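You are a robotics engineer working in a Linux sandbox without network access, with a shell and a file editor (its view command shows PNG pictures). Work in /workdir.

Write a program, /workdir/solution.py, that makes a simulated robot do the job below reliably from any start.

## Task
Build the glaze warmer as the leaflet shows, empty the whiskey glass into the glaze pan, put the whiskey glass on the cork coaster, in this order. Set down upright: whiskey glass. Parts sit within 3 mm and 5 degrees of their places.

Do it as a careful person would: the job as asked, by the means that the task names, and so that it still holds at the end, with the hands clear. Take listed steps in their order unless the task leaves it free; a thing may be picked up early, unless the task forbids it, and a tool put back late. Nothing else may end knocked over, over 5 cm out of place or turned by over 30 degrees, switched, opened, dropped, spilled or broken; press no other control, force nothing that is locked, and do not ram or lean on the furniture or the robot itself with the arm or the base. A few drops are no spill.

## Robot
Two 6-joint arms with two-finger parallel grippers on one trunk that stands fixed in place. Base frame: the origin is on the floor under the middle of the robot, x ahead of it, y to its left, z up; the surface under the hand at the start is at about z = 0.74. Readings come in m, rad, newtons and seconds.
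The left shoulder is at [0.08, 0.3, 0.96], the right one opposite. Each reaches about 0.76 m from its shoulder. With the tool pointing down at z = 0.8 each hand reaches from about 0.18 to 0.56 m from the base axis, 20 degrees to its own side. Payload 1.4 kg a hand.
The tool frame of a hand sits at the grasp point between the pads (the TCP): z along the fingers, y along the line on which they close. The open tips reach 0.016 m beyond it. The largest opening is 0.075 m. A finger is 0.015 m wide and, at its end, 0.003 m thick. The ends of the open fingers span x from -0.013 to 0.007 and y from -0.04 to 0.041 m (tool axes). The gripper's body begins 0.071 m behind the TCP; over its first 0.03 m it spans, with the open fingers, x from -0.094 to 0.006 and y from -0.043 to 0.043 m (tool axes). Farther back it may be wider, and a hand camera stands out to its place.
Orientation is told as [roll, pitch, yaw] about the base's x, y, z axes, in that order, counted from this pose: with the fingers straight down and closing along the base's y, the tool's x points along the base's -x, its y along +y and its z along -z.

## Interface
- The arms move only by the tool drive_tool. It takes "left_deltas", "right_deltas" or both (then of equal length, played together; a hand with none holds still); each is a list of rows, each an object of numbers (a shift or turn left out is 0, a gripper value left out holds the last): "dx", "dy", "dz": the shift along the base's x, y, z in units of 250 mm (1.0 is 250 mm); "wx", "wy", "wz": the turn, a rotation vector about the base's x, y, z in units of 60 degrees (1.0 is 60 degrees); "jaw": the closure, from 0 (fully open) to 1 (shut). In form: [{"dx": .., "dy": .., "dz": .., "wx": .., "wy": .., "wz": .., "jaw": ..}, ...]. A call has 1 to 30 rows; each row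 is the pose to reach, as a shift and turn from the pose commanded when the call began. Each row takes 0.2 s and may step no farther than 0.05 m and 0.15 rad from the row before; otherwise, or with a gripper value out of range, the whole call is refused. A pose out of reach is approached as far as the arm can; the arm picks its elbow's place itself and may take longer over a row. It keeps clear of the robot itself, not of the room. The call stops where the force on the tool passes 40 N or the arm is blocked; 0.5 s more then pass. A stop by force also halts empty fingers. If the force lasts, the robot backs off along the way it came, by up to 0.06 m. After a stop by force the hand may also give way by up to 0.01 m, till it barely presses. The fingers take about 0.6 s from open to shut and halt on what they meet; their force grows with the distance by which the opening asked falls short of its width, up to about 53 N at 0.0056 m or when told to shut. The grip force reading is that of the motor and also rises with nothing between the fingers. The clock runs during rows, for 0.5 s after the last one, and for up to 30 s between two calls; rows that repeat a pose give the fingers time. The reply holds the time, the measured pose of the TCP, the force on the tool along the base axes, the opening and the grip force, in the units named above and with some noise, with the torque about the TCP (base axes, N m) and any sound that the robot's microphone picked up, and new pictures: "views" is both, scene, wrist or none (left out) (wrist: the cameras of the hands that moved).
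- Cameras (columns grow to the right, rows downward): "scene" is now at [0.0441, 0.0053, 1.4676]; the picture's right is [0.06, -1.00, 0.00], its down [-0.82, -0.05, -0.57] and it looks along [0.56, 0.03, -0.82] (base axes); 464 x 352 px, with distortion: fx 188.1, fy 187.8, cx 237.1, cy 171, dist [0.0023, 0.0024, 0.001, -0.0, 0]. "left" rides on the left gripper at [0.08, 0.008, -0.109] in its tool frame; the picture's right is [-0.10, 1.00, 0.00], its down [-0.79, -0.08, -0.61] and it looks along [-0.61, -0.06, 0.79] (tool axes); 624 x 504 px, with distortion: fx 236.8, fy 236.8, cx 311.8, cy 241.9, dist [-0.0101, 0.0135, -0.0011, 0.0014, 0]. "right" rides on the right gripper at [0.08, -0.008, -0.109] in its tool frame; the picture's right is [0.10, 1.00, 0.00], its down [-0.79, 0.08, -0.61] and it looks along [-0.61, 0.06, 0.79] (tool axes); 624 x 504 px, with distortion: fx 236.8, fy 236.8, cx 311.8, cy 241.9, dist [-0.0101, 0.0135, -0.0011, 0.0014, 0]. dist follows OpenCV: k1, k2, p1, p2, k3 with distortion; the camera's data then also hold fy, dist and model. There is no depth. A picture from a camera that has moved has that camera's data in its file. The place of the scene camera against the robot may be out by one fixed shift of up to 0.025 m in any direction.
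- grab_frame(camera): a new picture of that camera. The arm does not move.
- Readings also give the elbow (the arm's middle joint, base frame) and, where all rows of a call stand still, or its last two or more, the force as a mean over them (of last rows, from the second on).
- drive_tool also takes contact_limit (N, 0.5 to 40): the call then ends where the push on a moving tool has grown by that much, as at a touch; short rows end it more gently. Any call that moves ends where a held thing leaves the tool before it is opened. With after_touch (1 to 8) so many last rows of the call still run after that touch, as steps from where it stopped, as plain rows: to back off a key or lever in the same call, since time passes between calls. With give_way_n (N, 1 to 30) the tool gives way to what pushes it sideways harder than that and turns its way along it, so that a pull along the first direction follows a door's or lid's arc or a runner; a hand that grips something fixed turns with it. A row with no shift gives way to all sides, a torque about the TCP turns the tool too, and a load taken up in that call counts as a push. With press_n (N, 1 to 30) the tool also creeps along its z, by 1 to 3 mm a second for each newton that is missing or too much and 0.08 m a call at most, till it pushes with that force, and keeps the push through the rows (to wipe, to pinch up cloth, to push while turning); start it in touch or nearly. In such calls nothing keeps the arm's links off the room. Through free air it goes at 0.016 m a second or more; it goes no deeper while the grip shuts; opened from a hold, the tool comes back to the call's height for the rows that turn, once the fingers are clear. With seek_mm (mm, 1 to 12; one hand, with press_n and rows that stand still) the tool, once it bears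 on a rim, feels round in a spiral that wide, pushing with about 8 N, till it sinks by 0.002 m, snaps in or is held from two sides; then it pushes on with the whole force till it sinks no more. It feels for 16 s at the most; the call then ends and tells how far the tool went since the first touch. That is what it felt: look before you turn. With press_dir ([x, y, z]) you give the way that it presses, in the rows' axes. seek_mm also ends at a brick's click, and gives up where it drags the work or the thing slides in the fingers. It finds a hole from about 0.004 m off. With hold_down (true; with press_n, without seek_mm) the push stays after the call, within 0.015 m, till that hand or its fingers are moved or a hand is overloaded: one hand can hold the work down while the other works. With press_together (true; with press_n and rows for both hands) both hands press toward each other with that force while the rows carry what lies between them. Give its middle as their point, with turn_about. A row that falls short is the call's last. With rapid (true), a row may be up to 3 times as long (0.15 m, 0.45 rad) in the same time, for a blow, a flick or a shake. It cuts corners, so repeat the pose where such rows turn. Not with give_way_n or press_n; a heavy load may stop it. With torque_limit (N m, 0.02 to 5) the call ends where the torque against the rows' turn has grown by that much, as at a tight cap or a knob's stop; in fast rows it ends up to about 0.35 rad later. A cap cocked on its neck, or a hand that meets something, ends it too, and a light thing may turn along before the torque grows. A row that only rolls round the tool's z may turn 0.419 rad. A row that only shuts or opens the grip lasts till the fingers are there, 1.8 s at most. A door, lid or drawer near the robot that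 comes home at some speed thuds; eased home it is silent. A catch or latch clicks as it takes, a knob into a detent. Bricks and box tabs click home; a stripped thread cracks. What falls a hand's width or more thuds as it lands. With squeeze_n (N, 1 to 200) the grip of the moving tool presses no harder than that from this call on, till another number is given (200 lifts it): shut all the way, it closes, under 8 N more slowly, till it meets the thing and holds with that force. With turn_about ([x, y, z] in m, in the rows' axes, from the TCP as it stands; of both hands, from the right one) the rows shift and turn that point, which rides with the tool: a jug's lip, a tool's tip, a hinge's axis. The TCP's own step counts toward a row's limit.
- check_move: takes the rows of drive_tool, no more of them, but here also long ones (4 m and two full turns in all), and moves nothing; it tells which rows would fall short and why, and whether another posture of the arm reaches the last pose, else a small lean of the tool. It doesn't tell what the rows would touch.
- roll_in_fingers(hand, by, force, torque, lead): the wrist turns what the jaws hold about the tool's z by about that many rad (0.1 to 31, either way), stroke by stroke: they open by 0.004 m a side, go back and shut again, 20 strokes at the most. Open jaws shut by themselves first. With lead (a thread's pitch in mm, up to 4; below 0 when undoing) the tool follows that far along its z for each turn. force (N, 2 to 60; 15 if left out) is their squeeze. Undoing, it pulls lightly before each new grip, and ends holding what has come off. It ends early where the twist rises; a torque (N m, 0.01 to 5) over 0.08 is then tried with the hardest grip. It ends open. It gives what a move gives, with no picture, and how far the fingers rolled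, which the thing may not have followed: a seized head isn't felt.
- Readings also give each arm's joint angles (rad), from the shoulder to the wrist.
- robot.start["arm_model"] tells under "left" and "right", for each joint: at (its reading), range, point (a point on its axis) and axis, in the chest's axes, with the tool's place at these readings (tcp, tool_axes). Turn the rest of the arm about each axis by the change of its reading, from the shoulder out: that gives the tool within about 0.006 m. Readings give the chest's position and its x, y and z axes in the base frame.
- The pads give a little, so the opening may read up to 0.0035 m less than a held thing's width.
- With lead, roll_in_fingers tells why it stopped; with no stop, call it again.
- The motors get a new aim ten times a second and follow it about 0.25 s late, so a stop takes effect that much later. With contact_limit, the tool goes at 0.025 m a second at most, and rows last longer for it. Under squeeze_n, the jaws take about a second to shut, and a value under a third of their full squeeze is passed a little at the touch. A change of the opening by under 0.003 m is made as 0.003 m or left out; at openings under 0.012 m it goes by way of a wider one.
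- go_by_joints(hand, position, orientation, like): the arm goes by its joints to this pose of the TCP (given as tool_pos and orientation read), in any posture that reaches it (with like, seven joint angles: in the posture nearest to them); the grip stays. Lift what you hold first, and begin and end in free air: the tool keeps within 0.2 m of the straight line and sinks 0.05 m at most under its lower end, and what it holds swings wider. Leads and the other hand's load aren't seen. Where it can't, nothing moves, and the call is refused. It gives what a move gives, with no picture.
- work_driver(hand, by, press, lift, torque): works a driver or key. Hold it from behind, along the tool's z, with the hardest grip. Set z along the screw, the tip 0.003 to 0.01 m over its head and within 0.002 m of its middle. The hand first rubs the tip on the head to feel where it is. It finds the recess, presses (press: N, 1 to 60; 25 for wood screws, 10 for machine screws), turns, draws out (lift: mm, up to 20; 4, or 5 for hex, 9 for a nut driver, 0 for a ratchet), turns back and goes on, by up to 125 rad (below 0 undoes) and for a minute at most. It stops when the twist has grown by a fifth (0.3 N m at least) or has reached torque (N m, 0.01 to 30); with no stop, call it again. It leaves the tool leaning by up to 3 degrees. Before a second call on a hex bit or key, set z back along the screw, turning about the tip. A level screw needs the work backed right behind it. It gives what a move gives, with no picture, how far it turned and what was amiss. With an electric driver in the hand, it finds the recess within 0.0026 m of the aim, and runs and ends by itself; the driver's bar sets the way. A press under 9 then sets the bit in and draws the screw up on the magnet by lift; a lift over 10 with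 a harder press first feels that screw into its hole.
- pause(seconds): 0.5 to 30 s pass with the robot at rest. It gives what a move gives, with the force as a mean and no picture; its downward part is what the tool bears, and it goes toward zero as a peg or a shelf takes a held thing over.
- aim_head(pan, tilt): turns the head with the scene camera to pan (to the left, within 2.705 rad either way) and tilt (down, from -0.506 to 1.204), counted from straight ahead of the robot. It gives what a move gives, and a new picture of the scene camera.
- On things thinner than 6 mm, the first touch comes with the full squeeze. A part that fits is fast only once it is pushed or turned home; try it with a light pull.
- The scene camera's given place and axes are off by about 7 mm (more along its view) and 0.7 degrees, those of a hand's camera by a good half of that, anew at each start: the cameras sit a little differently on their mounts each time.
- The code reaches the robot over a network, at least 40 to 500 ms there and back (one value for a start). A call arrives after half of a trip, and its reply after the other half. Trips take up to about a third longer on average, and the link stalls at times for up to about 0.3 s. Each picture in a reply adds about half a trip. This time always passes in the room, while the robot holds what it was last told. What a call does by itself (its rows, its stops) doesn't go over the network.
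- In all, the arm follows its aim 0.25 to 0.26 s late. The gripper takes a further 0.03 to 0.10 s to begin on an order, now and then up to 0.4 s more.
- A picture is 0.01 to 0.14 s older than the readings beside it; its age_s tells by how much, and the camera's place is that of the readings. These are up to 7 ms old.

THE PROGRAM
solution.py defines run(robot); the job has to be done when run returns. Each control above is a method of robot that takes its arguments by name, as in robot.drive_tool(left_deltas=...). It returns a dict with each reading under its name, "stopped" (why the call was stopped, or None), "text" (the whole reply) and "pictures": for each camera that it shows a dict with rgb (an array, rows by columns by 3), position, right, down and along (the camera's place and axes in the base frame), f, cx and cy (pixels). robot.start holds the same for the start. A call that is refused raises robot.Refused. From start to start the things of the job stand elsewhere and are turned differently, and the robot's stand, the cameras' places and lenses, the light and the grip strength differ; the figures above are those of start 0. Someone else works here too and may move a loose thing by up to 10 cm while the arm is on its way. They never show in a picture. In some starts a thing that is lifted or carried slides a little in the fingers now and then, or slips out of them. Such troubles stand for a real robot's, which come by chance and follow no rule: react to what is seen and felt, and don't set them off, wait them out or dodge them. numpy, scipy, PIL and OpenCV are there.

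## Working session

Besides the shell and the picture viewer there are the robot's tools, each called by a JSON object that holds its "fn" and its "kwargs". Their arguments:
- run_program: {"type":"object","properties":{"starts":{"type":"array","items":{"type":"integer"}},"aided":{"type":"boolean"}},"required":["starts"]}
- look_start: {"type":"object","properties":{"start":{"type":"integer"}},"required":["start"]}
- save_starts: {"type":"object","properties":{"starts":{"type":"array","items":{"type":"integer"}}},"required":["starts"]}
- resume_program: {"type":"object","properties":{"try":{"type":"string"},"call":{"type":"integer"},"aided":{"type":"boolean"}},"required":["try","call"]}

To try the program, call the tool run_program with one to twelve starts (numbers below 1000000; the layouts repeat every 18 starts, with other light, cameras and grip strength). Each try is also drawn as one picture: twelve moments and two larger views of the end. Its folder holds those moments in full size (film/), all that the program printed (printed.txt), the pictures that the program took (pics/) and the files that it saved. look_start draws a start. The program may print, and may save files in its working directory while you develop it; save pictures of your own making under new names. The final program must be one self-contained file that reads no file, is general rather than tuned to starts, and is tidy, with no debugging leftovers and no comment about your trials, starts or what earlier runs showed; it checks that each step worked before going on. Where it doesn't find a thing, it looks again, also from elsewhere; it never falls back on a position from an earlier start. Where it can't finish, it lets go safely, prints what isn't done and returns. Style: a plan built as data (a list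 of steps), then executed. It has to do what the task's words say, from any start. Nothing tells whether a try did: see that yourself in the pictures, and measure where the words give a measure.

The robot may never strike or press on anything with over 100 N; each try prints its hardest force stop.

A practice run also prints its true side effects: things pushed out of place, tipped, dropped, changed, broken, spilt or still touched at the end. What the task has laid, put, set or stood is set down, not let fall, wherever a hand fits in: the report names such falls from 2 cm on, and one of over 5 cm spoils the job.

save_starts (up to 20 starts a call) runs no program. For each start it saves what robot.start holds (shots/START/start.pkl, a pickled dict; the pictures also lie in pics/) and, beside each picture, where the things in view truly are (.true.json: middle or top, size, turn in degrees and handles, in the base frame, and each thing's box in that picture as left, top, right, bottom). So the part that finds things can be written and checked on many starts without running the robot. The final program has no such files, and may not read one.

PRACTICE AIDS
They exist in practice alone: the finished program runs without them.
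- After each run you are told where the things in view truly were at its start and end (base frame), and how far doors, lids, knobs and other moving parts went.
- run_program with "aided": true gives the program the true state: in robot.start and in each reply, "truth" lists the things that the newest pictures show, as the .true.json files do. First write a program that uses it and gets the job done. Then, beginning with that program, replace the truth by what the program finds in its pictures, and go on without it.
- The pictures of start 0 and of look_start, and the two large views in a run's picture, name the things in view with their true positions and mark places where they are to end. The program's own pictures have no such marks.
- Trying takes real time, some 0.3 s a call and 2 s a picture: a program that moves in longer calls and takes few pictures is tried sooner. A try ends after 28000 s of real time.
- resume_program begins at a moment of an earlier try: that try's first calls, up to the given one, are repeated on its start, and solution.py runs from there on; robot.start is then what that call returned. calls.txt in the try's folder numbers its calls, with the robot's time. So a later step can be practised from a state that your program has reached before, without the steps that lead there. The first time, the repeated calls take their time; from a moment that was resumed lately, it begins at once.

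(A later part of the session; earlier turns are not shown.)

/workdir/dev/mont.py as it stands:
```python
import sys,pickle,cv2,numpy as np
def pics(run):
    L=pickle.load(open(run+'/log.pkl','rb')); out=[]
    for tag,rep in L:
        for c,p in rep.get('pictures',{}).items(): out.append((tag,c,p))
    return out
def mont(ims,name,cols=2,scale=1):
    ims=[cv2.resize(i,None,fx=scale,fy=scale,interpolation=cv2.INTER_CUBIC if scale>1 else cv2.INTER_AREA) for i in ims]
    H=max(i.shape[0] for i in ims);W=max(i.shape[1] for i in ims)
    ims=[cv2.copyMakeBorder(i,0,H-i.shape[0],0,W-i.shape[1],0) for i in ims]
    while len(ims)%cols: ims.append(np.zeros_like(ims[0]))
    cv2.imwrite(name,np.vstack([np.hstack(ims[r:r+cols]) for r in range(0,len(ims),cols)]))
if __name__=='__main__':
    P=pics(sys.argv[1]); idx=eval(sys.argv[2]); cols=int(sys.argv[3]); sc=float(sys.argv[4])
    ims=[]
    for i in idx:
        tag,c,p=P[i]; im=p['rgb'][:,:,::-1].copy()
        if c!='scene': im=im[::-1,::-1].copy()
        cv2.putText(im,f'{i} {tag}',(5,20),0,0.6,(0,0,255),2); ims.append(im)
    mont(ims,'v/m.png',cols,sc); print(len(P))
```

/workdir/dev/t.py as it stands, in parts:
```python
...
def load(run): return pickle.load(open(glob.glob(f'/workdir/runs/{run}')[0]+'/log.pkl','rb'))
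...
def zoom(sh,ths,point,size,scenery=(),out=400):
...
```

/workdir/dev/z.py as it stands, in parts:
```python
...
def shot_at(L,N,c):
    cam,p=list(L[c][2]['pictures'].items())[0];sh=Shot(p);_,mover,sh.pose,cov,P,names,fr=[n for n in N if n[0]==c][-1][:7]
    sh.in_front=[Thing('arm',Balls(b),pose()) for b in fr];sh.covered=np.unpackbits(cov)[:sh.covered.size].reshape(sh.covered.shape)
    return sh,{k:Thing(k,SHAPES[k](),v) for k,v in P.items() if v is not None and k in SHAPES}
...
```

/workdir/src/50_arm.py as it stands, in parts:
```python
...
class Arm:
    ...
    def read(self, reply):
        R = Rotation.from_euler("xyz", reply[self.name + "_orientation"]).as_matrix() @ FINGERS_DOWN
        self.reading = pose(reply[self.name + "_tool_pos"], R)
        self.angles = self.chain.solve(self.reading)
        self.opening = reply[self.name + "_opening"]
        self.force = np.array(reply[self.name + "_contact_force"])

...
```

```bash
cd /workdir; cat src/10_geometry.py; cat src/20_shapes.py
```

```text
"""Builds the glaze warmer, empties the whiskey glass into its pan and sets the glass on the coaster.

Every part has a small 3D model whose edges are fitted to the pictures. The board and the parts on
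it calibrate each arm as it works; a part in the hand is measured against the warmer and steered
into its place. Lengths are in metres, poses are 4 x 4 matrices in the base frame, or stacks of them.
"""
import itertools
from collections import defaultdict, namedtuple
from contextlib import suppress

import cv2
import numpy as np
from scipy.spatial.transform import Rotation

# ------------------------------------------------------------------------------------------ poses

X_AXIS, Y_AXIS, UP = np.eye(3)
DEG = np.pi / 180
FINGERS_DOWN = np.diag([-1.0, 1.0, -1.0])
inverse = np.linalg.inv


def norm(v):
    return np.linalg.norm(v, axis=-1)


def unit(v):
    v = np.asarray(v, float)
    return v / (norm(v)[..., None] + 1e-12)


def wrap(angle):
    return (angle + np.pi) % (2 * np.pi) - np.pi


def times(amounts, vector):
    return np.asarray(amounts, float)[..., None] * vector


def turn(vector):
    vector = np.asarray(vector, float)
    return Rotation.from_rotvec(vector.reshape(-1, 3)).as_matrix().reshape(vector.shape + (3,))


def turn_vector(R):
    return Rotation.from_matrix(R.reshape(-1, 3, 3)).as_rotvec().reshape(R.shape[:-1])


def pose(position=(0, 0, 0), R=np.eye(3)):
    T = np.zeros(np.broadcast_shapes(np.shape(position)[:-1], R.shape[:-2]) + (4, 4))
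    T[..., :3, :3], T[..., :3, 3], T[..., 3, 3] = R, position, 1
    return T


def origin(T):
    return T[..., :3, 3]


def axes(T):
    return T[..., :3, :3]


def upright(position=(0, 0, 0), yaw=0.0):
    return pose(position, turn(times(yaw, UP)))


def carry(T, points):
    """One point, or a list of points, given in the frame T."""
    points = np.asarray(points, float)
    if points.ndim == 1:
        return axes(T) @ points + origin(T)
    return points @ axes(T).swapaxes(-1, -2) + origin(T)[..., None, :]


def shifted(T, by):
    return pose(origin(T) + by, axes(T))


def nudged(T, twist):
    """T shifted by twist[:3] and turned about its own origin by twist[3:], in base axes."""
    return pose(origin(T) + twist[..., :3], turn(twist[..., 3:]) @ axes(T))


def twist_between(A, B):
    """The twist that nudges A onto B."""
    return np.concatenate([origin(B) - origin(A), turn_vector(axes(B) @ axes(A).swapaxes(-1, -2))], -1)


def yaw_of(T):
    return np.arctan2(T[..., 1, 0] - T[..., 0, 1], T[..., 0, 0] + T[..., 1, 1])


def heading_of(T):
    """The way that a tool's fingers lean."""
    return np.arctan2(-T[..., 0, 1], T[..., 1, 1])


def tilt_of(T):
    return np.arccos(np.clip(T[..., 2, 2], -1, 1))


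def tool_axes(heading, lean, roll=0.0):
    """Fingers leaning from straight down towards a heading, then rolled about that heading."""
    return turn(times(heading, UP)) @ turn(times(roll, X_AXIS)) @ turn(times(lean, -Y_AXIS)) @ FINGERS_DOWN


def orthonormal(R):
    u, _, vt = np.linalg.svd(R)
    return u @ vt


def spread(shift, angle, frame=np.eye(3)):
    """Covariance of a twist from standard deviations along and about the axes of a frame."""
    root = np.kron(np.eye(2), frame) @ np.diag(np.r_[np.ones(3) * shift, np.ones(3) * angle] + 1e-6)
    return root @ root.T


def spread_about(pivot, T, shift, angle):
    """Covariance of the twist of T if it shifts along and turns about the axes of a pivot."""
    lever = np.eye(6)
    lever[:3, 3:] = np.cross(np.eye(3), origin(T) - origin(pivot)).T
    return lever @ spread(shift, angle, axes(pivot)) @ lever.T


def combinations(*choices):
    """Every combination of the given values, as one array for each kind."""
    return np.array(list(itertools.product(*choices)), float).T


# ----------------------------------------------------------------------------------------- shapes

TABLE_Z, BOARD_Z, RAIL_HEIGHT, RACK_HEIGHT = 0.740, 0.752, 0.016, 0.014
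BASE_HEIGHT, RECESS_DEPTH = 0.017, 0.011
PEG_ALONG, PEG_ACROSS, PEG_LENGTH = 0.042, 0.060, 0.009
FRAME_HEIGHT, PLATE_THICKNESS = 0.062, 0.004
PAN_RADIUS, PAN_HEIGHT = 0.061, 0.078
GLASS_RADIUS, GLASS_HEIGHT, COASTER_HEIGHT = 0.027, 0.080, 0.006
HANDLE = np.array([[0.084, 0, 0.0681], [0.152, 0, 0.0767]])

# How red, green and blue change on crossing an edge inwards; ANY takes every change of colour.
DARK = -np.ones(3) / 3
YELLOW = np.array([0.5, 0.5, -1.0])
BLUE = np.array([-1.0, 0.0, 1.0])
RED = np.array([1.0, -0.7, -0.3])
ANY = np.zeros(3)

# Columns of a table of edge samples. A sample shows where both of its faces look at the camera.
AT, ALONG, INWARD, FACE, OTHER_FACE, COLOUR = (slice(i, i + 3) for i in range(0, 18, 3))
WEIGHT = 18


def edge_table(at, along, inward, face, other_face, colour, weight):
    columns = [np.broadcast_to(c, at.shape) for c in (at, along, inward, face, other_face, colour)]
    return np.hstack(columns + [np.full((len(at), 1), float(weight))])


def carry_edges(T, edges):
    moved = edges.copy()
    moved[:, :15] = (edges[:, :15].reshape(-1, 3) @ T[:3, :3].T).reshape(-1, 15)
    moved[:, AT] += T[:3, 3]
    return moved


def line(a, b, count, margin=0.06):
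    a, b = np.array(a, float), np.array(b, float)
    return a + np.linspace(margin, 1 - margin, count)[:, None] * (b - a), unit(b - a)


def circle(centre, radius, count):
    """Points, tangents and outward normals of a level circle."""
    angle = (np.arange(count) + 0.5) * 2 * np.pi / count
    out = np.c_[np.cos(angle), np.sin(angle), np.zeros(count)]
    return centre + radius * out, np.cross(UP, out), out


class Shape:
    """Edges that a camera can see on a part, and the solids that it fills."""

    def __init__(self):
        self.edges = np.zeros((0, 19))
        self.barrels = []
        self.solids = []
        self.shading = None
        self.tint = None

    def mark(self, at, along, inward, face, colour, weight=1.0, other_face=None):
        other_face = face if other_face is None else other_face
        self.edges = np.vstack([self.edges, edge_table(at, along, inward, face, other_face, colour, weight)])

    def corner(self, at, along, a, b, colour, from_a=1.0, from_b=1.0, crease=0.0):
        """The edge between faces a and b: an outline seen from either one, a crease from both."""
        if from_a:
            self.mark(at, along, -b, a, colour, from_a, -b)
        if from_b:
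            self.mark(at, along, -a, b, colour, from_b, -a)
        if crease:
            self.mark(at, along, -b, a, ANY, crease, b)

    def slab(self, half, bottom, top, colour, pitch, crease=0.0, foot=1.0):
        """The edges of a box round the z axis."""
        for out in (X_AXIS, Y_AXIS, -X_AXIS, -Y_AXIS):
            side = np.cross(UP, out)
            middle, reach = out * (np.abs(out[:2]) @ half), side * (np.abs(side[:2]) @ half)
            count = max(4, int(2 * norm(reach) / pitch))
            at, along = line(middle - reach, middle + reach, count, 0.06 if count > 4 else 0.25)
            self.corner(at + UP * top, along, UP, out, colour, crease=crease)
            self.corner(at + UP * bottom, along, out, -UP, colour, foot, foot)

    def disc(self, centre, radius, count, colour, weight=1.0):
        at, along, out = circle(np.array(centre, float), radius, count)
        self.mark(at, along, -out, UP, colour, weight)

    def hoop(self, z, radius, count, inward, colour, weight=1.0):
        at, along, out = circle(UP * z, radius, count)
        self.mark(at, along, inward, out, colour, weight)

    def barrel(self, a, b, radius, count, colour, weight=1.0, flare=0.0):
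        self.barrels.append((np.array(a, float), np.array(b, float), radius, count, colour, weight, flare))

    def box(self, low, high):
        low, high = np.array(low, float), np.array(high, float)
        self.solids.append((False, (low + high) / 2, (high - low) / 2))

    def drum(self, radius, bottom, top, at=(0, 0)):
        self.solids.append((True, np.r_[at, (bottom + top) / 2], np.array([radius, radius, (top - bottom) / 2])))

    def edges_from(self, eye):
        """All edge samples, with the outlines that the round parts show to an eye."""
        tables = [self.edges]
        for a, b, radius, count, colour, weight, flare in self.barrels:
            at, along = line(a, b, count, 0.1)
            radii = radius + flare * np.linspace(0.1, 0.9, count)
            across = eye - a - along * ((eye - a) @ along)
            if norm(across) > 1.2 * radius:
                near, side = radius / norm(across), np.cross(along, unit(across))
                for sign in (1, -1):
                    out = unit(across) * near + sign * side * np.sqrt(1 - near ** 2)
                    view = unit(eye - at)
                    tables.append(edge_table(at + times(radii, out), along, -out, view, view, colour, weight))
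        return np.vstack(tables)

    def distance(self, points):
        """Signed distance of points from the solids."""
        nearest = np.full(points.shape[:-1], np.inf)
        for round_, centre, half in self.solids:
            x, y, z = (np.abs(points[..., i] - centre[i]) for i in range(3))
            sides = [np.hypot(x, y) - half[0]] if round_ else [x - half[0], y - half[1]]
            d = np.array(sides + [z - half[2]])
            nearest = np.minimum(nearest, np.sqrt((np.maximum(d, 0) ** 2).sum(0)) + np.minimum(d.max(0), 0))
        return nearest

    def skin(self, pitch=0.024):
        """Points that cover the solids."""
        points = []
        for round_, centre, half in self.solids:
            x, y, z = (np.linspace(-h, h, 2 + int(2 * h / pitch)) for h in half)
            if round_:
                points += [circle(centre + UP * level, half[0], 4 + int(6 * half[0] / pitch))[0] for level in z]
            else:
                points.append(centre + combinations(x, y, z).T)
        return np.vstack(points)

    def hides(self, points, eye, grow, first=None):
        """Which points lie behind or in the (first so many) solids, grown by a margin, seen from an eye."""
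        hidden = np.zeros(len(points), bool)
        ray = eye - points + 1e-9
        for round_, centre, half in self.solids[:first]:
            start, half = points - centre, half + grow
            a, b = (-half - start) / ray, (half - start) / ray
            enter, leave = np.minimum(a, b).max(1), np.maximum(a, b).min(1)
            if round_:
                square = (ray[:, :2] ** 2).sum(1)
                middle = -(start[:, :2] * ray[:, :2]).sum(1) / square
                chord = np.sqrt(np.maximum(middle ** 2 - ((start[:, :2] ** 2).sum(1) - half[..., 0] ** 2) / square, 0))
                enter, leave = np.maximum(enter, middle - chord), np.minimum(leave, middle + chord)
            hidden |= (enter < leave) & (leave > 0) & (enter < 1)
        return hidden


class Balls:
    """A shape made of balls, each a centre and a radius."""

    def __init__(self, balls):
        self.centres, self.radii = balls[:, :3], balls[:, 3]

    def distance(self, points):
        squares = (points ** 2).sum(-1)[..., None] - 2 * points @ self.centres.T + (self.centres ** 2).sum(-1)
        return (np.sqrt(np.maximum(squares, 0)) - self.radii).min(-1)

    def hides(self, points, eye, grow):
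        ray, out = (eye - points)[:, None], self.centres - points[:, None]
        share = np.clip((out * ray).sum(-1) / (ray ** 2).sum(-1), 0, 1)
        return (norm(out - times(share, ray)) < self.radii + grow).any(-1)


def peg_holes():
    return [np.array([a * PEG_ALONG, b * PEG_ACROSS, 0]) for a in (-1, 1) for b in (-1, 1)]


def board_shape():
    s = Shape()
    s.slab((0.1697, 0.2798), -0.011, 0, -YELLOW, 0.012, foot=0.3)
    s.box((-0.170, -0.280, -0.012), (0.170, 0.280, 0))
    for rail in (0.020, 0.120):
        s.box((rail - 0.005, -0.235, 0), (rail + 0.005, -0.135, RAIL_HEIGHT))
    return s


def rack_shape():
    s = Shape()
    s.slab((0.065, 0.040), 0, 0.0136, YELLOW, 0.008, foot=0.0)
    s.box((-0.065, -0.040, 0), (0.065, 0.040, RACK_HEIGHT))
    return s


def block_shape(low, high):
    s = Shape()
    s.box(low, high)
    return s


def trunk_shape():
    """The robot's own deck with the mast of its head and both shoulders."""
    s = block_shape((-0.3, -0.47, 0.7), (0.17, 0.47, 0.87))
    s.drum(0.05, 0.87, 1.5, (-0.035, 0))
    for side in (1, -1):
        s.drum(0.06, 0.87, 1.02, (0.06, side * 0.3))
    return s


def base_shape():
    s = Shape()
    s.slab((0.0727, 0.0727), 0.0035, BASE_HEIGHT, DARK, 0.006, crease=0.4, foot=0.8)
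    for hole in peg_holes():
        s.disc(hole + UP * BASE_HEIGHT, 0.0044, 10, DARK)
    at, along, out = circle(UP * BASE_HEIGHT, 0.0288, 36)
    s.mark(at, along, -out, UP, DARK, 1.0, -out)
    s.box((-0.073, -0.073, 0), (0.073, 0.073, BASE_HEIGHT))
    return s


def can_shape():
    s = Shape()
    s.hoop(0.0137, 0.0281, 40, UP, BLUE)
    s.hoop(0.0344, 0.0281, 40, -UP, BLUE)
    s.barrel(UP * 0.0137, UP * 0.0344, 0.0281, 6, BLUE)
    at, along, out = circle(UP * 0.0396, 0.0272, 40)
    s.mark(at, along, -out, UP, ANY, 0.7, -out)
    s.drum(0.028, 0, 0.040)
    return s


def frame_shape():
    """Long axis along x, origin under the middle of the lower bar."""
    s = Shape()
    lines = [(wall, (-half, 0, z), (half, 0, z), count) for wall, half, z, count in (
        (-UP, 0.037, 0.0005, 14), (UP, 0.028, 0.0148, 10), (-UP, 0.028, 0.0472, 10), (UP, 0.037, 0.0619, 14))]
    for side in (1, -1):
        lines += [(-side * X_AXIS, (side * 0.0362, 0, 0.023), (side * 0.0362, 0, 0.039), 4),
                  (side * X_AXIS, (side * 0.0539, 0, 0.002), (side * 0.0539, 0, 0.060), 12)]
        x = side * PEG_ALONG
        for z in (-0.007, FRAME_HEIGHT + 0.002):
            s.barrel((x, 0, z), (x, 0, z + 0.005), 0.0035, 3, YELLOW, 0.5)
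        s.drum(0.004, -PEG_LENGTH, FRAME_HEIGHT + PEG_LENGTH, (x, 0))
        s.box((side * 0.045 - 0.009, -0.004, 0), (side * 0.045 + 0.009, 0.004, FRAME_HEIGHT))
    for face, (wall, a, b, count) in itertools.product((Y_AXIS, -Y_AXIS), lines):
        at, along = line(a, b, count)
        s.corner(at + face * 0.004, along, face, wall, YELLOW, crease=0.4)
    s.box((-0.054, -0.004, 0), (0.054, 0.004, 0.015))
    s.box((-0.054, -0.004, 0.047), (0.054, 0.004, FRAME_HEIGHT))
    return s


def plate_shape():
    s = Shape()
    s.slab((0.0729, 0.0729), 0.0002, 0.0039, ANY, 0.006, crease=0.5)
    s.disc(UP * 0.0039, 0.0355, 40, ANY)
    at, along, out = circle(UP * 0.0002, 0.0355, 40)
    s.mark(at, along, -out, -out, ANY)
    for hole in peg_holes():
        s.disc(hole + UP * 0.0039, 0.0045, 10, ANY)
    s.box((-0.073, -0.073, 0), (0.073, 0.073, PLATE_THICKNESS))
    return s


def bowl_shape():
    s = Shape()
    s.disc(UP * 0.0782, 0.0604, 72, -RED)
    at, along, out = circle(UP * 0.0779, 0.0608, 72)
    s.mark(at, along, -UP, out, RED, 1.0, 0.08 * out - UP)
    s.hoop(0.0024, 0.0587, 60, UP, RED)
    s.barrel(UP * 0.008, UP * 0.072, 0.0582, 8, RED, 0.3, flare=0.0027)
    s.drum(0.0597, 0, 0.04)
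    s.drum(PAN_RADIUS, 0.04, PAN_HEIGHT)
    s.shading = 2
    return s


def pan_shape():
    """Origin under the middle of the bowl, handle along x."""
    s = bowl_shape()
    s.barrel(*HANDLE, 0.0088, 14, ANY)
    s.barrel((0.063, 0, 0.0654), HANDLE[0], 0.0045, 4, RED)
    s.box((0.061, -0.009, 0.059), (0.152, 0.009, 0.086))
    return s


def glass_shape():
    s = Shape()
    s.disc(UP * GLASS_HEIGHT, 0.0269, 40, DARK)
    s.disc(UP * GLASS_HEIGHT, 0.0246, 40, -DARK)
    at, along, _ = circle(UP * GLASS_HEIGHT, 0.026, 24)
    s.mark(at, along, -UP, -UP, DARK)
    s.hoop(0.0003, 0.0245, 32, UP, ANY)
    s.barrel(UP * 0.008, UP * 0.060, 0.0252, 10, ANY, 0.5, flare=0.001)
    s.drum(GLASS_RADIUS, 0, GLASS_HEIGHT)
    s.shading = 0
    return s


def coaster_shape():
    s = Shape()
    at, along, out = circle(UP * 0.0053, 0.0419, 56)
    s.mark(at, along, -out, UP, ANY)
    s.drum(0.042, 0, COASTER_HEIGHT)
    s.tint = YELLOW
    return s


# Outline of each open finger of the right hand in tool axes: up the inner side, round the tip and
# down the outer side. The left hand is its mirror image.
FINGER_OUTLINES = 1e-3 * np.array([
    [[-48.0, -39.8, -32.7], [-9.9, -37.7, 12.0], [4.0, -38.3, 18.0], [5.7, -40.6, 16.4],
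     [6.0, -45.3, -11.6], [4.9, -62.0, -48.5], [4.5, -62.3, -68.1]],
    [[-55.6, 39.6, -41.6], [-8.9, 37.0, 12.9], [4.1, 37.6, 17.5], [5.8, 39.8, 16.3],
     [5.9, 44.6, -11.2], [6.3, 62.0, -53.4], [6.8, 61.5, -60.6]]])
WIDEST = 0.075


def finger_outlines(side, opening):
    outlines = FINGER_OUTLINES * [1, -side, 1]
    return outlines + np.sign(outlines) * Y_AXIS * (opening - WIDEST) / 2


def fingers_shape(side, opening):
    s = Shape()
    for outline in finger_outlines(side, opening):
        inside = outline[[0, 1, 4, 5]].mean(0)
        for a, b, count in zip(outline, outline[1:], (14, 4, 2, 8, 14, 6)):
            at, along = line(a, b, count, 0.3 if count == 2 else 0.12)
            s.mark(at, along, unit(inside - (a + b) / 2), np.array([0.6, 0, -0.8]), DARK)
    return s


def hand_balls(opening):
    """Balls (centre in tool axes, radius) that fill the fingers, and others for the body and camera."""
    finger = 1e-3 * np.array([[-7, 13, 2], [3, 15, 2], [-14, 3, 3], [3, 3, 3], [-24, -10, 4], [-10, -10, 4],
                              [2, -10, 4], [-34, -28, 8], [-18, -28, 8], [-2, -28, 8], [-42, -46, 12],
                              [-24, -46, 12], [-6, -46, 12], [-82, -64, 12], [-56, -62, 12], [-32, -62, 12],
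                              [-6, -62, 12]])
    x, z, radius = finger.T
    fingers = np.vstack([np.c_[x, sign * (opening / 2 + radius), z, radius] for sign in (1, -1)])
    palm = combinations((-79, -56, -33, -9), (-47, -16, 16, 47), [-86], [15]).T
    rest = [[-44, 0, -115, 34], [-44, 0, -145, 34], [-44, 0, -166, 40],
            [86, 0, -117, 26], [55, 0, -130, 14], [25, 0, -135, 14]]
    return fingers, 1e-3 * np.vstack([palm, rest])


class Thing:
    """A shape with a name and a pose; the pose is None while the thing's place is not known."""

    def __init__(self, name, shape, where=None):
        self.name, self.shape, self.pose, self.last_pose = name, shape, where, None

    def lose(self):
        if self.pose is not None:
            self.pose, self.last_pose = None, self.pose

    @property
    def position(self):
        return origin(self.pose)

    @property
    def top(self):
        skin = carry(self.pose, self.shape.skin())
        return np.r_[skin[:, :2].mean(0), skin[:, 2].max()]

    def distance(self, points):
        return self.shape.distance(carry(inverse(self.pose), points))
```

```bash
cd /workdir; cat build.sh; cat dev/full.py dev/rec.py dev/faults.py dev/inject.py dev/s2.py; ls runs/019_start73; ls runs/019_start73/film | head -20
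```

```text
#!/bin/bash
cd /workdir; if [ -n "$1" ]; then cat src/*.py dev/rec.py "$@" > solution.py; else cat src/*.py > solution.py; fi; python3 -m py_compile solution.py

def traced(cls, name, after=None):
    f = getattr(cls, name)
    def g(self, *a, **k):
        r = f(self, *a, **k)
        if after: after(self, r, *a)
        return r
    setattr(cls, name, g)
GOAL = [None]
_seat = Handler.seat
def seat_(self, arm, place, number):
    GOAL[0] = (self, place, number); say('-- seat', arm.load.name, arm.name, 'grip z-lean %.0f' % (np.arccos(-arm.tool[2, 2]) / DEG))
    try: return _seat(self, arm, place, number)
    finally: GOAL[0] = None
Handler.seat = seat_
def off_(arm):
    if GOAL[0] and arm.load:
        j, place, n = GOAL[0]
        if j.bench[place.support].pose is not None: return tw(twist_between(j.goals(place)[n], arm.load.pose))
    return ''
traced(Arm, 'ease', lambda s, r, t, *a: say('ease', s.name, a, off_(s) or 'err ' + tw(twist_between(t, s.tool)), 'F', s.force))
traced(Handler, 'measure', lambda s, r, arm, *a: say('measured', off_(arm)))
traced(Arm, 'set_fingers', lambda s, r, *a: say('fingers', s.name, '%.4f' % s.opening, R_.last[s.name + '_grasp_force'], s.force))
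traced(Handler, 'deliver', lambda s, r, thing, *a: truth_of(thing.name.split()[-1]))
traced(Bench, 'search', lambda s, r, thing, *a: (say('search', thing.name, None if thing.pose is None else (thing.position, round(yaw_of(thing.pose) / DEG), round(tilt_of(thing.pose) / DEG))), thing.last_pose is None or truth_of(thing.name.split()[-1])))
_carry_out = carry_out
def carry_out(handler, step):
    say('=====', step.text, 't', R_.last['time_s']); return _carry_out(handler, step)
_init = Trouble.__init__
def init_(self, text): _init(self, '[%d] %s' % (R_.n, text)); say('TROUBLE', text)
Trouble.__init__ = init_
_run = run
def run(robot): dev_run(robot, _run)
def snapshot(h):
    b = h.bench
    return dict(call=R_.n, poses={n: (t.pose, t.last_pose) for n, t in b.things.items()}, mounted={t.name: (s.name, p) for t, (s, p) in b.mounted.items()},
                arms=[dict(cal=(a.calibration.state, a.calibration.covariance), lens=a.lens.pose, cov=np.packbits(a.lens.covered), aim=a.aim, load=a.load and a.load.name, lit=a.load_in_tool) for a in h.arms])
SNAPS = []
_recover = Handler.recover
def recover_(self):
    SNAPS.append(snapshot(self)); pickle.dump(SNAPS, open('snaps.pkl', 'wb')); _recover(self)
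Handler.recover = recover_

# ---------------- dev only
import pickle, time, traceback
np.set_printoptions(precision=4, suppress=True, linewidth=170)
LOG = []
class Rec:
    def __init__(s, robot):
        s._r = robot; s.start = robot.start; s.Refused = robot.Refused; s.n = 0; s.last = robot.start
        LOG.append(('start', {}, robot.start))
    def __getattr__(s, name):
        f = getattr(s._r, name)
        def call(**kw):
            rep = f(**kw); s.n += 1
            if 'time_s' in rep: s.last = rep
            LOG.append((name, kw, rep))
            if rep.get('stopped'): print('   [%d] STOPPED %s' % (s.n, rep['stopped']))
            if 'out of reach' in rep.get('text', ''): print('   [%d] OUT OF REACH' % s.n)
            return rep
        return call
def dev_run(robot, body):
    global R_
    R_ = Rec(robot); t = time.process_time()
    try: body(R_)
    except Exception: print(traceback.format_exc())
    print('calls', R_.n, 'sim time', R_.last['time_s'], 'cpu', round(time.process_time() - t, 1))
    pickle.dump((LOG, NOTES), open('log.pkl', 'wb'))
NOTES = []
DBG = open('dbg.txt', 'w')
def say(*a): print('[%d]' % R_.n, *a, file=DBG, flush=True)
def tw(t): return '(%s mm, %s deg)' % (' '.join('%.1f' % v for v in t[:3] * 1e3), ' '.join('%.1f' % v for v in t[3:] / DEG))
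_fit, _shoot = fit_edges, Arm.shoot
def shoot_(self):
    shot = _shoot(self); shot.call = R_.n; return shot
Arm.shoot = shoot_
def fit_edges(mover, shots, things, scenery, prior):
    f = _fit(mover, shots, things, scenery, prior)
    if len(shots) <= 2 and hasattr(shots[0], 'call'):
        say('  fit', [s.call for s in shots], getattr(mover, 'name', 'camera'), 'share %.2f of %.0f' % (f.share, f.in_view), tw(f.twist), 'sd', tw(np.sqrt(np.diag(f.covariance))))
        for s in shots: NOTES.append((s.call, getattr(mover, 'name', 'camera'), s.pose, np.packbits(s.covered), {t.name: t.pose for t in [*scenery, *things]}, [t.name for t in things], [np.c_[t.shape.centres, t.shape.radii] for t in s.in_front]))
    return f
def truth_of(name):
    for o in R_.last.get('truth', []):
        if name in o['name']: say('   truth', o['name'], o['centre'], o['yaw'], o['tilt'], o['foot_top_z'])
FAULTS = {0: ('far frame', .5, 1), 4: ('far frame', .3, 1), 5: ('far frame', 1.0), 6: ('near frame', .6, 1), 3: ('can', .7), 11: ('plate', .8)}

LAYOUTS = {0: [0.502, 0.015, 0.303, 0.127], 1: [0.602, -0.135, 0.379, -0.008], 2: [0.602, -0.085, 0.407, -0.004], 3: [0.552, -0.035, 0.423, -0.052], 4: [0.502, -0.085, 0.275, 0.059], 5: [0.552, -0.035, 0.338, 0.044], 6: [0.502, -0.035, 0.366, 0.109], 7: [0.552, -0.085, 0.422, 0.025], 8: [0.502, -0.085, 0.316, 0.06], 9: [0.602, -0.135, 0.376, -0.091], 10: [0.602, 0.015, 0.414, 0.057], 11: [0.502, -0.085, 0.327, 0.015], 12: [0.452, -0.135, 0.227, 0.003], 13: [0.502, -0.085, 0.281, 0.046], 14: [0.552, 0.015, 0.343, 0.107], 15: [0.602, 0.015, 0.382, 0.071], 16: [0.552, -0.035, 0.377, 0.065], 17: [0.452, 0.015, 0.289, 0.082]}
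def layout_of(start):
    o = {t['name']: t['centre'] for t in start['truth']}
    return min(LAYOUTS, key=lambda s: norm(np.array(LAYOUTS[s]) - (o['warmer base'][:2] + o['whiskey glass'][:2])))
FAULT = []
_travel = Handler.travel
def travel_(self, arm, target):
    if FAULT and arm.load and arm.load.name == FAULT[0]:
        path = arm.route(arm.tool, target, self.in_the_way(arm), arm.opening); k = max(2, int(FAULT[1] * len(path))); FAULT.clear()
        arm.follow(path[1:k], STEADY); say('INJECT drop at', arm.load.position)
        arm.set_fingers(arm.grips.opening); arm.send([arm.aim] * 3); arm.set_fingers(0)
        raise Trouble('dropped on purpose')
    _travel(self, arm, target)
Handler.travel = travel_
_run2 = run
def run(robot):
    f = FAULTS.get(layout_of(robot.start))
    if f:
        FAULT.extend(f); del PLAN[1 + [s.thing for s in PLAN].index(f[0]):]
        if len(f) > 2: del PLAN[:-1]
    _run2(robot)
exec(open('/workdir/dev/ev.py').read());exec(open('/workdir/dev/fake.py').read())
def restore(run,calls,snap):
    L,N=load(run);S=pickle.load(open(f'/workdir/runs/{run}/snaps.pkl','rb'))[snap]
    shots=[mk(L,[n for n in N if n[0]==c][-1]) for c in calls]
    b=Bench();b.lay_kit(S['poses']['board'][0])
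    for n,(p,l) in S['poses'].items(): b[n].pose,b[n].last_pose=p,l
    b.mounted={b[n]:(b[s],p) for n,(s,p) in S['mounted'].items()}
    return L,b,shots
if __name__=='__main__':
    L,b,shots=restore('017_start2',[64,66],2);f=b['far frame'];print(f.pose,f.last_pose)
    f.lose();t=time.time()
    middle=np.r_[origin(f.last_pose)[:2],BOARD_Z];print(middle)
    import cProfile,pstats
    print(len(b.fallen_poses(f,middle,(.13,.13))),time.time()-t);b.search(f,shots,middle,(.13,.13))
    print(time.time()-t,f.pose is not None and (carry(f.pose,UP*.031),tilt_of(f.pose)/DEG,yaw_of(f.pose)/DEG))
    mont([zoom(sh,[f] if f.pose is not None else [],(.601,.008,.767),.25,b.scenery,500) for sh in shots],'/workdir/v/m.png',2,1)
calls.txt
dbg.txt
film
film.png
log.pkl
pics
printed.txt
snaps.pkl
solution.py
00_0s.png
01_15s.png
02_49s.png
03_63s.png
04_80s.png
05_94s.png
06_113s.png
07_131s.png
08_147s.png
09_196s.png
10_233s.png
11_268s.png
```

```bash
cd /workdir; cat runs/019_start73/printed.txt | cut -c1-300; grep -v "  fit" runs/019_start73/dbg.txt | sed -n '/stand a side frame in the left/,$p' | cut -c1-200 | head -70; cat dev/ev.py dev/z.py
```

```text
   [57] STOPPED stopped in row 8 (right hand): the held thing left the tool; the commanded pose is now the measured one
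Trouble trying to stand a side frame in the left holes: [57] the right hand was stopped: stopped in row 8 (right hand): the held thing left the tool; the commanded pose is now the measured one
   [76] STOPPED stopped in row 5 (right hand): the held thing left the tool; the commanded pose is now the measured one
Trouble trying to stand a side frame in the left holes: [76] the right hand was stopped: stopped in row 5 (right hand): the held thing left the tool; the commanded pose is now the measured one
Trouble trying to stand a side frame in the left holes: [82] no hand can take the far frame where it has to go
Trouble trying to stand a side frame in the left holes: [82] no hand can take the far frame where it has to go
Trouble trying to stand a side frame in the left holes: [82] no hand can take the far frame where it has to go
Trouble trying to stand a side frame in the left holes: [82] no hand can take the far frame where it has to go
Not done: stand a side frame in the left holes
Not done: stand a side frame in the right holes
Not done: lay the top plate on the frames' pegs
Not done: set the pan between the plate's pins, handle to the near left
Not done: see that the coaster lies level
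Not done: empty the whiskey glass into the pan
Not done: set the whiskey glass on the coaster
calls 83 sim time 267.5 cpu 97.2
[46] ===== stand a side frame in the left holes t 125.0
[49] fingers right 0.0300 0.0 [-0.6 -0.5 -0.4]
[51] ease right () err (-0.9 2.4 -2.8 mm, 0.4 -0.2 0.1 deg) F [-0.5 -0.1  0.1]
[54] ease right () err (0.3 0.8 -0.2 mm, 0.1 -0.2 0.1 deg) F [ 0.5 -0.1 -0.1]
[55] fingers right 0.0078 57.8 [ 0.1  0.4 -0.1]
[56] ease right (-3.0,) err (0.9 0.9 0.3 mm, 0.1 -0.1 0.2 deg) F [ 0.5 -0.8 -1.1]
[57] TROUBLE the right hand was stopped: stopped in row 8 (right hand): the held thing left the tool; the commanded pose is now the measured one
[58] fingers right 0.0300 0.0 [0.  0.1 0.1]
[63] search far frame (array([ 0.4597, -0.3043,  0.7661]), 90, 1)
[63]    truth side frame [0.408, -0.315, 0.797] 0.0 0 [0.757, 0.837]
[63]    truth side frame [0.456, -0.315, 0.797] 0.0 0 [0.757, 0.837]
[66] fingers right 0.0300 0.1 [-0.5 -0.4 -1. ]
[68] ease right () err (-0.2 -0.1 0.5 mm, -0.2 0.3 -0.0 deg) F [-0.6 -0.4  0.5]
[71] ease right () err (-1.4 -0.0 0.3 mm, 0.0 0.0 0.0 deg) F [-1.6 -1.2  0. ]
[72] fingers right 0.0078 58.0 [-0.7  0.7  0.3]
[73] ease right (-3.0,) err (0.3 0.1 1.0 mm, 0.1 -0.1 0.0 deg) F [ 0.4  0.4 -2.3]
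[75] measured 
[75] -- seat far frame right grip z-lean 39
[76] TROUBLE the right hand was stopped: stopped in row 5 (right hand): the held thing left the tool; the commanded pose is now the measured one
[77] fingers right 0.0300 0.1 [ 0.4 -0.4  0. ]
[82] search far frame (array([ 0.4133, -0.2941,  0.76  ]), 89, 88)
[82]    truth side frame [0.397, -0.315, 0.797] 0.0 19 [0.758, 0.836]
[82]    truth side frame [0.429, -0.314, 0.79] 0.0 51 [0.761, 0.818]
[82] TROUBLE no hand can take the far frame where it has to go
[82] TROUBLE no hand can take the far frame where it has to go
[82] TROUBLE no hand can take the far frame where it has to go
[82] TROUBLE no hand can take the far frame where it has to go
# offline re-fits of the logged two-camera measurements near the base, against the truth
exec(open('/workdir/dev/t.py').read())
import os,re
def mk(L,n):
    c,mover,P,cov,T,names,fr=n
    sh=Shot(list(L[c][2]['pictures'].values())[0]);sh.pose=P;sh.call=c
    sh.in_front=[Thing('arm',Balls(b),pose()) for b in fr];sh.covered=np.unpackbits(cov)[:sh.covered.size].reshape(sh.covered.shape)
    return sh
def true_rel(rep,name,near):
    t=rep.get('truth',[]);b=[o for o in t if 'base' in o['name']]
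    os_=[o for o in t if name.split()[-1] in o['name'] and 'warmer' not in o['name']]
    if not b or not os_: return None
    best=None
    for o in os_:
        c=np.array(o['centre'])-np.r_[b[0]['centre'][:2],.752];y=o['yaw']*DEG
        if name=='pan': c=c-np.r_[.0443*np.cos(y),.0443*np.sin(y),.0425]
        elif 'frame' in name: c=c-UP*.031;y+=np.pi/2
        elif name=='plate': c=c-UP*.006;y+=np.pi/2
        elif name=='can': c=c-UP*.02
        if best is None or norm(c-near)<norm(best[0]-near): best=(c,y,o['tilt'])
    return best
def cases(pattern,name):
    out=[]
    for d in sorted(glob.glob('/workdir/runs/'+pattern)):
        if not os.path.exists(d+'/log.pkl'): continue
        L,N=pickle.load(open(d+'/log.pkl','rb'));seen={}
        for a,b in zip(N,N[1:]):
            if name in a[1] and b[1]==a[1] and b[0]==a[0]+1 and a[4].get('base') is not None: seen[a[0]]=(a,b)
        for c,(a,b) in seen.items():
            T=b[4];rel=inverse(T['base'])@T[a[1]]
            if norm(rel[:2,3])>.075: continue
            tr=true_rel(L[c+1][2],a[1],rel[:3,3]) or true_rel(L[c][2],a[1],rel[:3,3])
            if tr is None: continue
            cam=list(L[c][2]['pictures'])[0]
            out.append(dict(run=d.split('/')[-1],call=c,name=a[1],shots=[mk(L,a),mk(L,b)],poses=T,truth=tr,opening=L[c][2][cam+'_opening'],cam=cam))
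    return out
def err(case,P):
    rel=inverse(case['poses']['base'])@P;c,y,t=case['truth']
    d=wrap(yaw_of(rel)-y)
    if case['name']!='pan': d=wrap(2*d)/2
    return np.r_[(rel[:3,3]-c)*1e3,d/DEG]
# python3 dev/z.py RUN "[(call,thing,(local point),size),..]" [cols] : zoomed overlays
exec(open('/workdir/dev/t.py').read())
def shot_at(L,N,c):
    cam,p=list(L[c][2]['pictures'].items())[0];sh=Shot(p);_,mover,sh.pose,cov,P,names,fr=[n for n in N if n[0]==c][-1][:7]
    sh.in_front=[Thing('arm',Balls(b),pose()) for b in fr];sh.covered=np.unpackbits(cov)[:sh.covered.size].reshape(sh.covered.shape)
    return sh,{k:Thing(k,SHAPES[k](),v) for k,v in P.items() if v is not None and k in SHAPES}
if __name__=='__main__':
    L,N=load(sys.argv[1]);ims=[]
    for c,n,pt,z in eval(sys.argv[2]):
        sh,th=shot_at(L,N,c)
        if n=='base': sh.image=255*(sh.image/255)**.55
        im=zoom(sh,[th[n]],carry(th[n].pose,np.array(pt)*1e-3),z,list(th.values()),out=500);cv2.putText(im,str(c),(5,20),0,.6,(0,0,255),2);ims.append(im)
    mont(ims,'/workdir/v/m.png',int(sys.argv[3]) if len(sys.argv)>3 else 3,1)
```

View /workdir/runs/019_start73/film.png

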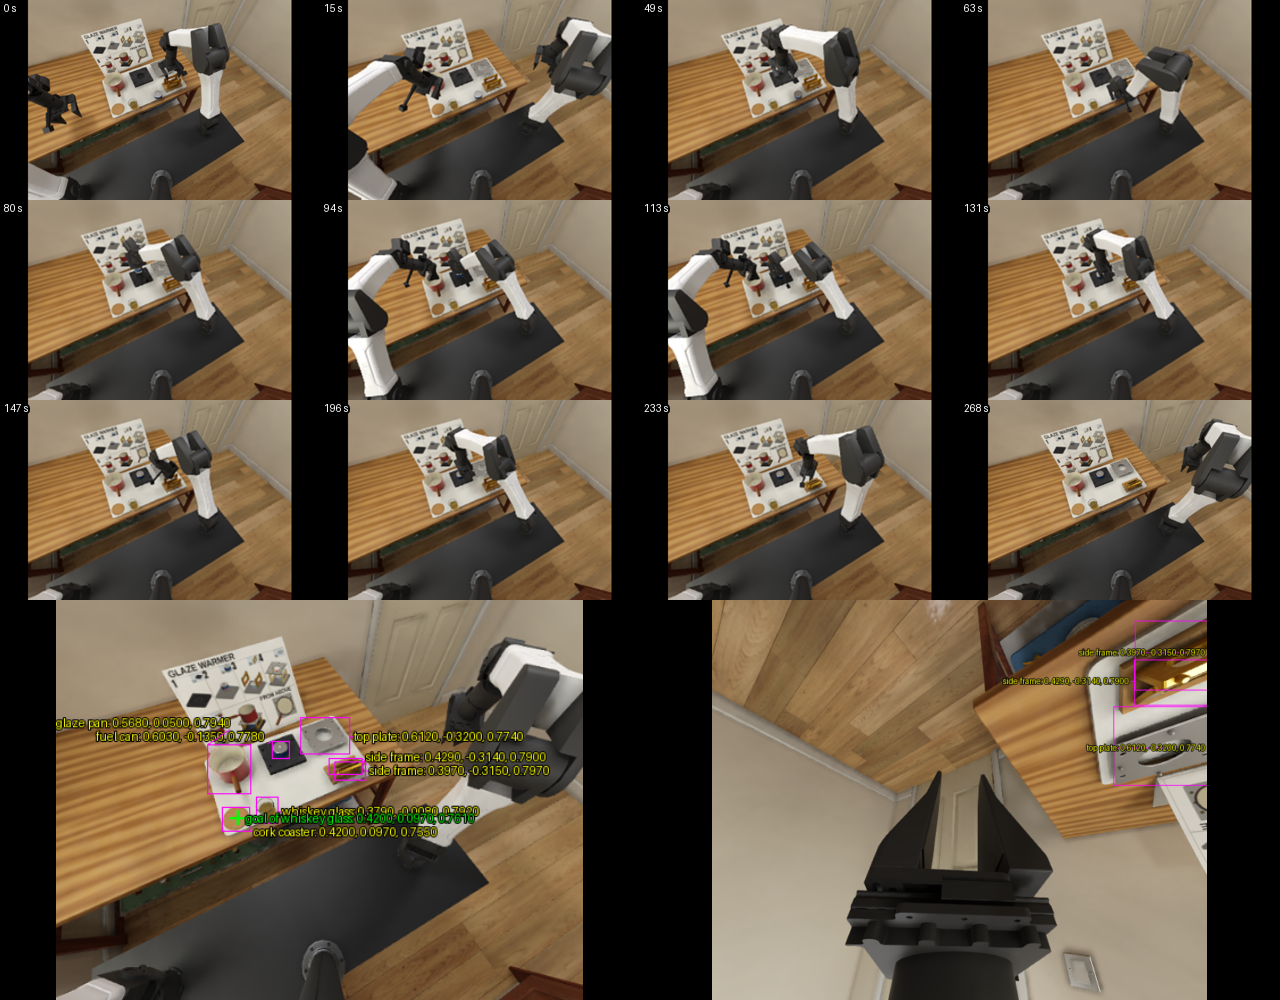

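```bash
cd /workdir; export OMP_NUM_THREADS=1 OPENBLAS_NUM_THREADS=1; cat dev/t.py; sed -n '/^\[76\]/,$p' runs/019_start73/dbg.txt | cut -c1-170 | head -60; cat runs/019_start73/calls.txt | sed -n 70,85p | cut -c1-150
```

```text
import sys,glob,pickle,json,time,types
sys.path.insert(0,'/workdir/dev')
from mont import *
for f in sorted(glob.glob('/workdir/src/*.py')): exec(compile(open(f).read(),f,'exec'))
np.set_printoptions(precision=4,suppress=True,linewidth=170)
def truth(s):
    T={}
    for o in json.load(open(f'/workdir/shots/{s%18}/pics/000_scene.true.json'))['things']:
        n=o['name'];c=np.array(o['centre']);y=o['yaw']*DEG;foot=np.r_[c[:2],o['foot_top_z'][0]]
        if n=='glaze pan': T['pan']=upright(np.r_[c[:2]-.0443*np.array([np.cos(y),np.sin(y)]),.752],y)
        elif n=='side frame': T['frame2' if 'frame1' in T else 'frame1']=upright(np.r_[c[:2],.766],np.pi/2)
        elif n=='white prep board': T['board']=upright(np.r_[c[:2],.752]);T['rack']=upright(np.r_[c[:2]+[-.11,-.18],.752],np.pi/2)
        elif n!='glaze warmer leaflet': T[n.split()[-1]]=upright(foot)
    return T
def things(s):
    return {n:Thing(n,globals()[n.strip('12')+'_shape'](),T) for n,T in truth(s).items()}
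def overlay(shot,ths,scenery=(),sc=1.5,flip=True):
    im=np.clip(shot.image,0,255).astype(np.uint8)[:,:,::-1].copy();im[shot.covered>0]//=2
    im=cv2.resize(im,None,fx=sc,fy=sc,interpolation=cv2.INTER_CUBIC);e=shot.visible_edges(ths,scenery)
    if len(e):
        px,nr=shot.normals(e,e[:,AT]);off,cl=nearest_edges(shot.contrast_across(e,px,nr,2),2)
        for p,o,c in zip((px+.5)*sc-.5,off,cl): cv2.circle(im,tuple((p*16).astype(int)),18,(0,255,0) if c>.4 and abs(o)<1 else (255,0,255),-1,cv2.LINE_AA,4)
    return im[::-1,::-1].copy() if flip else im
def load(run): return pickle.load(open(glob.glob(f'/workdir/runs/{run}')[0]+'/log.pkl','rb'))
def survey(s):
    L,N=load(f'008_start{s}');P=[p for n,k,r in L[1:] for c,p in r.get('pictures',{}).items() if c!='scene']
    shots=[]
    for p,(T,cov) in zip(P,N[0][0]):
        sh=Shot(p);sh.pose=T;sh.covered=cov;shots.append(sh)
    b=Bench();b.lay_kit(N[0][1]);W=N[0][1]@inverse(truth(s)['board'])
    return b,shots,{n:W@T for n,T in truth(s).items()}
def zoom(sh,ths,point,size,scenery=(),out=400):
    p=sh.project(np.asarray(point,float));w=size*237/norm(sh.eye-point);sc=out/w
    M=np.array([[-sc,0,out/2+sc*p[0]],[0,-sc,out/2+sc*p[1]]])
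    im=cv2.warpAffine(np.clip(sh.image,0,255).astype(np.uint8)[:,:,::-1],M,(out,out),flags=cv2.INTER_CUBIC)
    e=sh.visible_edges(ths,scenery) if ths else []
    if len(e):
        px,nr=sh.normals(e,e[:,AT]);off,cl=nearest_edges(sh.contrast_across(e,px,nr,2),2)
        for q,o,c in zip(px@M[:,:2].T+M[:,2],off,cl): cv2.circle(im,tuple((q*16).astype(int)),22,(0,255,0) if c>.4 and abs(o)<1 else (255,0,255),-1,cv2.LINE_AA,4)
    return im
[76] TROUBLE the right hand was stopped: stopped in row 5 (right hand): the held thing left the tool; the commanded pose is now the measured one
[77] fingers right 0.0300 0.1 [ 0.4 -0.4  0. ]
[80]   fit [80] camera share 0.95 of 248 (0.1 0.7 -0.2 mm, 0.1 -0.0 0.1 deg) sd (0.5 0.6 0.4 mm, 0.1 0.1 0.1 deg)
[82]   fit [82] camera share 0.90 of 178 (-0.2 -1.1 0.7 mm, 0.1 -0.0 -0.1 deg) sd (0.5 0.8 0.6 mm, 0.1 0.1 0.1 deg)
[82]   fit [80, 82] far frame share 0.75 of 80 (-0.5 1.0 0.9 mm, 1.8 -18.3 -0.0 deg) sd (0.3 1.1 0.6 mm, 1.1 0.4 0.3 deg)
[82]   fit [80, 82] far frame share 0.43 of 100 (-4.8 1.5 -0.3 mm, -1.1 -11.9 0.1 deg) sd (0.5 2.2 1.7 mm, 2.8 0.4 0.8 deg)
[82]   fit [80, 82] far frame share 0.75 of 79 (-0.4 1.6 1.0 mm, 1.1 -3.5 0.2 deg) sd (0.3 1.0 0.6 mm, 1.2 0.3 0.3 deg)
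[82]   fit [80, 82] far frame share 0.44 of 104 (-3.8 -1.2 -0.5 mm, 0.4 2.0 0.1 deg) sd (0.5 1.9 1.6 mm, 2.7 0.4 0.8 deg)
[82]   fit [80, 82] far frame share 0.38 of 98 (-4.5 -1.3 0.8 mm, 1.5 -7.0 0.3 deg) sd (0.2 1.2 0.9 mm, 1.9 0.3 0.5 deg)
[82]   fit [80, 82] far frame share 0.21 of 141 (-10.8 4.0 -0.9 mm, -0.9 -3.1 -0.1 deg) sd (0.4 1.5 1.5 mm, 2.4 0.5 0.8 deg)
[82]   fit [80, 82] far frame share 0.74 of 80 (-0.3 1.6 1.0 mm, 1.1 11.4 0.4 deg) sd (0.3 1.0 0.6 mm, 1.2 0.3 0.3 deg)
[82]   fit [80, 82] far frame share 0.58 of 100 (-2.4 -0.0 -1.2 mm, -0.6 -14.9 -0.1 deg) sd (0.3 0.4 1.2 mm, 0.7 1.0 0.5 deg)
[82]   fit [80, 82] far frame share 0.31 of 116 (3.6 1.0 -0.7 mm, 1.7 -2.2 0.4 deg) sd (0.4 0.8 1.1 mm, 1.3 0.6 0.6 deg)
[82]   fit [80, 82] far frame share 0.14 of 170 (1.9 -4.0 -0.6 mm, 0.6 -0.5 -0.4 deg) sd (0.6 1.0 1.2 mm, 2.0 1.8 1.0 deg)
[82]   fit [80, 82] far frame share 0.24 of 177 (-0.4 1.8 -1.9 mm, 5.2 -1.8 -2.4 deg) sd (0.2 0.4 0.9 mm, 1.6 1.0 0.5 deg)
[82]   fit [80, 82] far frame share 0.24 of 178 (0.1 0.0 0.2 mm, 0.8 0.4 -0.3 deg) sd (0.2 0.4 0.9 mm, 1.4 0.9 0.5 deg)
[82]   fit [80, 82] far frame share 0.33 of 139 (12.3 -1.5 12.0 mm, 0.7 14.2 -2.4 deg) sd (0.4 2.2 0.9 mm, 1.9 0.3 0.6 deg)
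[82]   fit [80, 82] far frame share 0.39 of 140 (0.2 -3.1 -0.1 mm, 0.6 0.2 0.1 deg) sd (0.3 1.2 0.6 mm, 1.5 0.2 0.4 deg)
[82]   fit [80, 82] far frame share 0.34 of 147 (13.1 2.9 0.5 mm, 2.2 15.4 -3.6 deg) sd (0.1 0.9 1.4 mm, 2.0 0.2 0.3 deg)
[82]   fit [80, 82] far frame share 0.33 of 148 (-0.0 1.0 -0.1 mm, 0.0 -0.0 0.0 deg) sd (0.1 0.8 1.0 mm, 1.4 0.2 0.3 deg)
[82]   fit [80, 82] far frame share 0.48 of 123 (-11.1 -2.3 -0.6 mm, -1.3 -9.2 -5.4 deg) sd (0.2 0.4 0.7 mm, 0.8 0.3 0.4 deg)
[82]   fit [80, 82] far frame share 0.50 of 122 (-0.0 0.1 -0.5 mm, 0.0 -0.2 -0.0 deg) sd (0.2 0.4 0.7 mm, 0.8 0.3 0.4 deg)
[82]   fit [80, 82] far frame share 0.63 of 95 (-1.0 8.9 -9.4 mm, -1.2 -1.1 0.0 deg) sd (0.4 0.4 2.0 mm, 1.4 2.0 0.6 deg)
[82]   fit [80, 82] far frame share 0.68 of 87 (0.1 0.0 -0.6 mm, 0.2 -0.4 0.0 deg) sd (0.4 0.3 1.6 mm, 1.2 1.6 0.6 deg)
[82]   fit [80, 82] far frame share 0.24 of 128 (0.9 0.8 -0.4 mm, 0.5 -2.5 0.9 deg) sd (0.7 1.9 1.1 mm, 2.1 0.6 1.1 deg)
[82]   fit [80, 82] far frame share 0.23 of 128 (0.1 0.1 -0.1 mm, -0.3 0.1 -0.0 deg) sd (0.7 1.8 1.0 mm, 1.7 0.6 1.0 deg)
[82]   fit [80, 82] far frame share 0.33 of 170 (9.1 -1.1 -0.7 mm, -5.9 15.1 -4.2 deg) sd (0.2 1.1 1.3 mm, 1.8 0.2 0.3 deg)
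[82]   fit [80, 82] far frame share 0.35 of 168 (-1.1 -1.2 0.6 mm, -0.7 -2.0 -0.2 deg) sd (0.2 1.3 1.1 mm, 1.8 0.2 0.2 deg)
[82]   fit [80, 82] far frame share 0.20 of 174 (-0.1 2.1 -5.0 mm, -1.4 0.7 1.3 deg) sd (0.3 0.6 0.6 mm, 0.8 0.4 0.5 deg)
[82]   fit [80, 82] far frame share 0.20 of 174 (-0.0 -0.2 0.0 mm, 0.0 0.0 0.1 deg) sd (0.3 0.5 0.6 mm, 0.8 0.4 0.5 deg)
[82] search far frame (array([ 0.4133, -0.2941,  0.76  ]), 89, 88)
[82]    truth side frame [0.397, -0.315, 0.797] 0.0 19 [0.758, 0.836]
[82]    truth side frame [0.429, -0.314, 0.79] 0.0 51 [0.761, 0.818]
[82] TROUBLE no hand can take the far frame where it has to go
[82] TROUBLE no hand can take the far frame where it has to go
[82] TROUBLE no hand can take the far frame where it has to go
[82] TROUBLE no hand can take the far frame where it has to go
70 209.9 s drive_tool
71 213.0 s drive_tool
72 214.3 s drive_tool
73 217.4 s drive_tool
74 219.9 s drive_tool
75 220.8 s drive_tool
76 222.7 s drive_tool
77 224.0 s drive_tool
78 226.5 s drive_tool
79 230.2 s drive_tool
80 231.0 s drive_tool
81 233.4 s drive_tool
82 234.3 s drive_tool
83 267.5 s drive_tool
```

```bash
cd /workdir; export OMP_NUM_THREADS=1 OPENBLAS_NUM_THREADS=1; cat > dev/r1.py <<'E'
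__name__='x';exec(open('/workdir/dev/z.py').read())
run=sys.argv[1];L,N=load(run);ims=[]
for c in eval(sys.argv[2]):
    sh,th=shot_at(L,N,c)
    ims.append(zoom(sh,[],np.array(eval(sys.argv[3])),float(sys.argv[4]),out=500))
mont(ims,'/workdir/v/m.png',3,1)
E
python3 dev/r1.py 019_start73 "[61,63,75,80,82]" "(.42,-.315,.79)" .2
```

```text
(no output)
```

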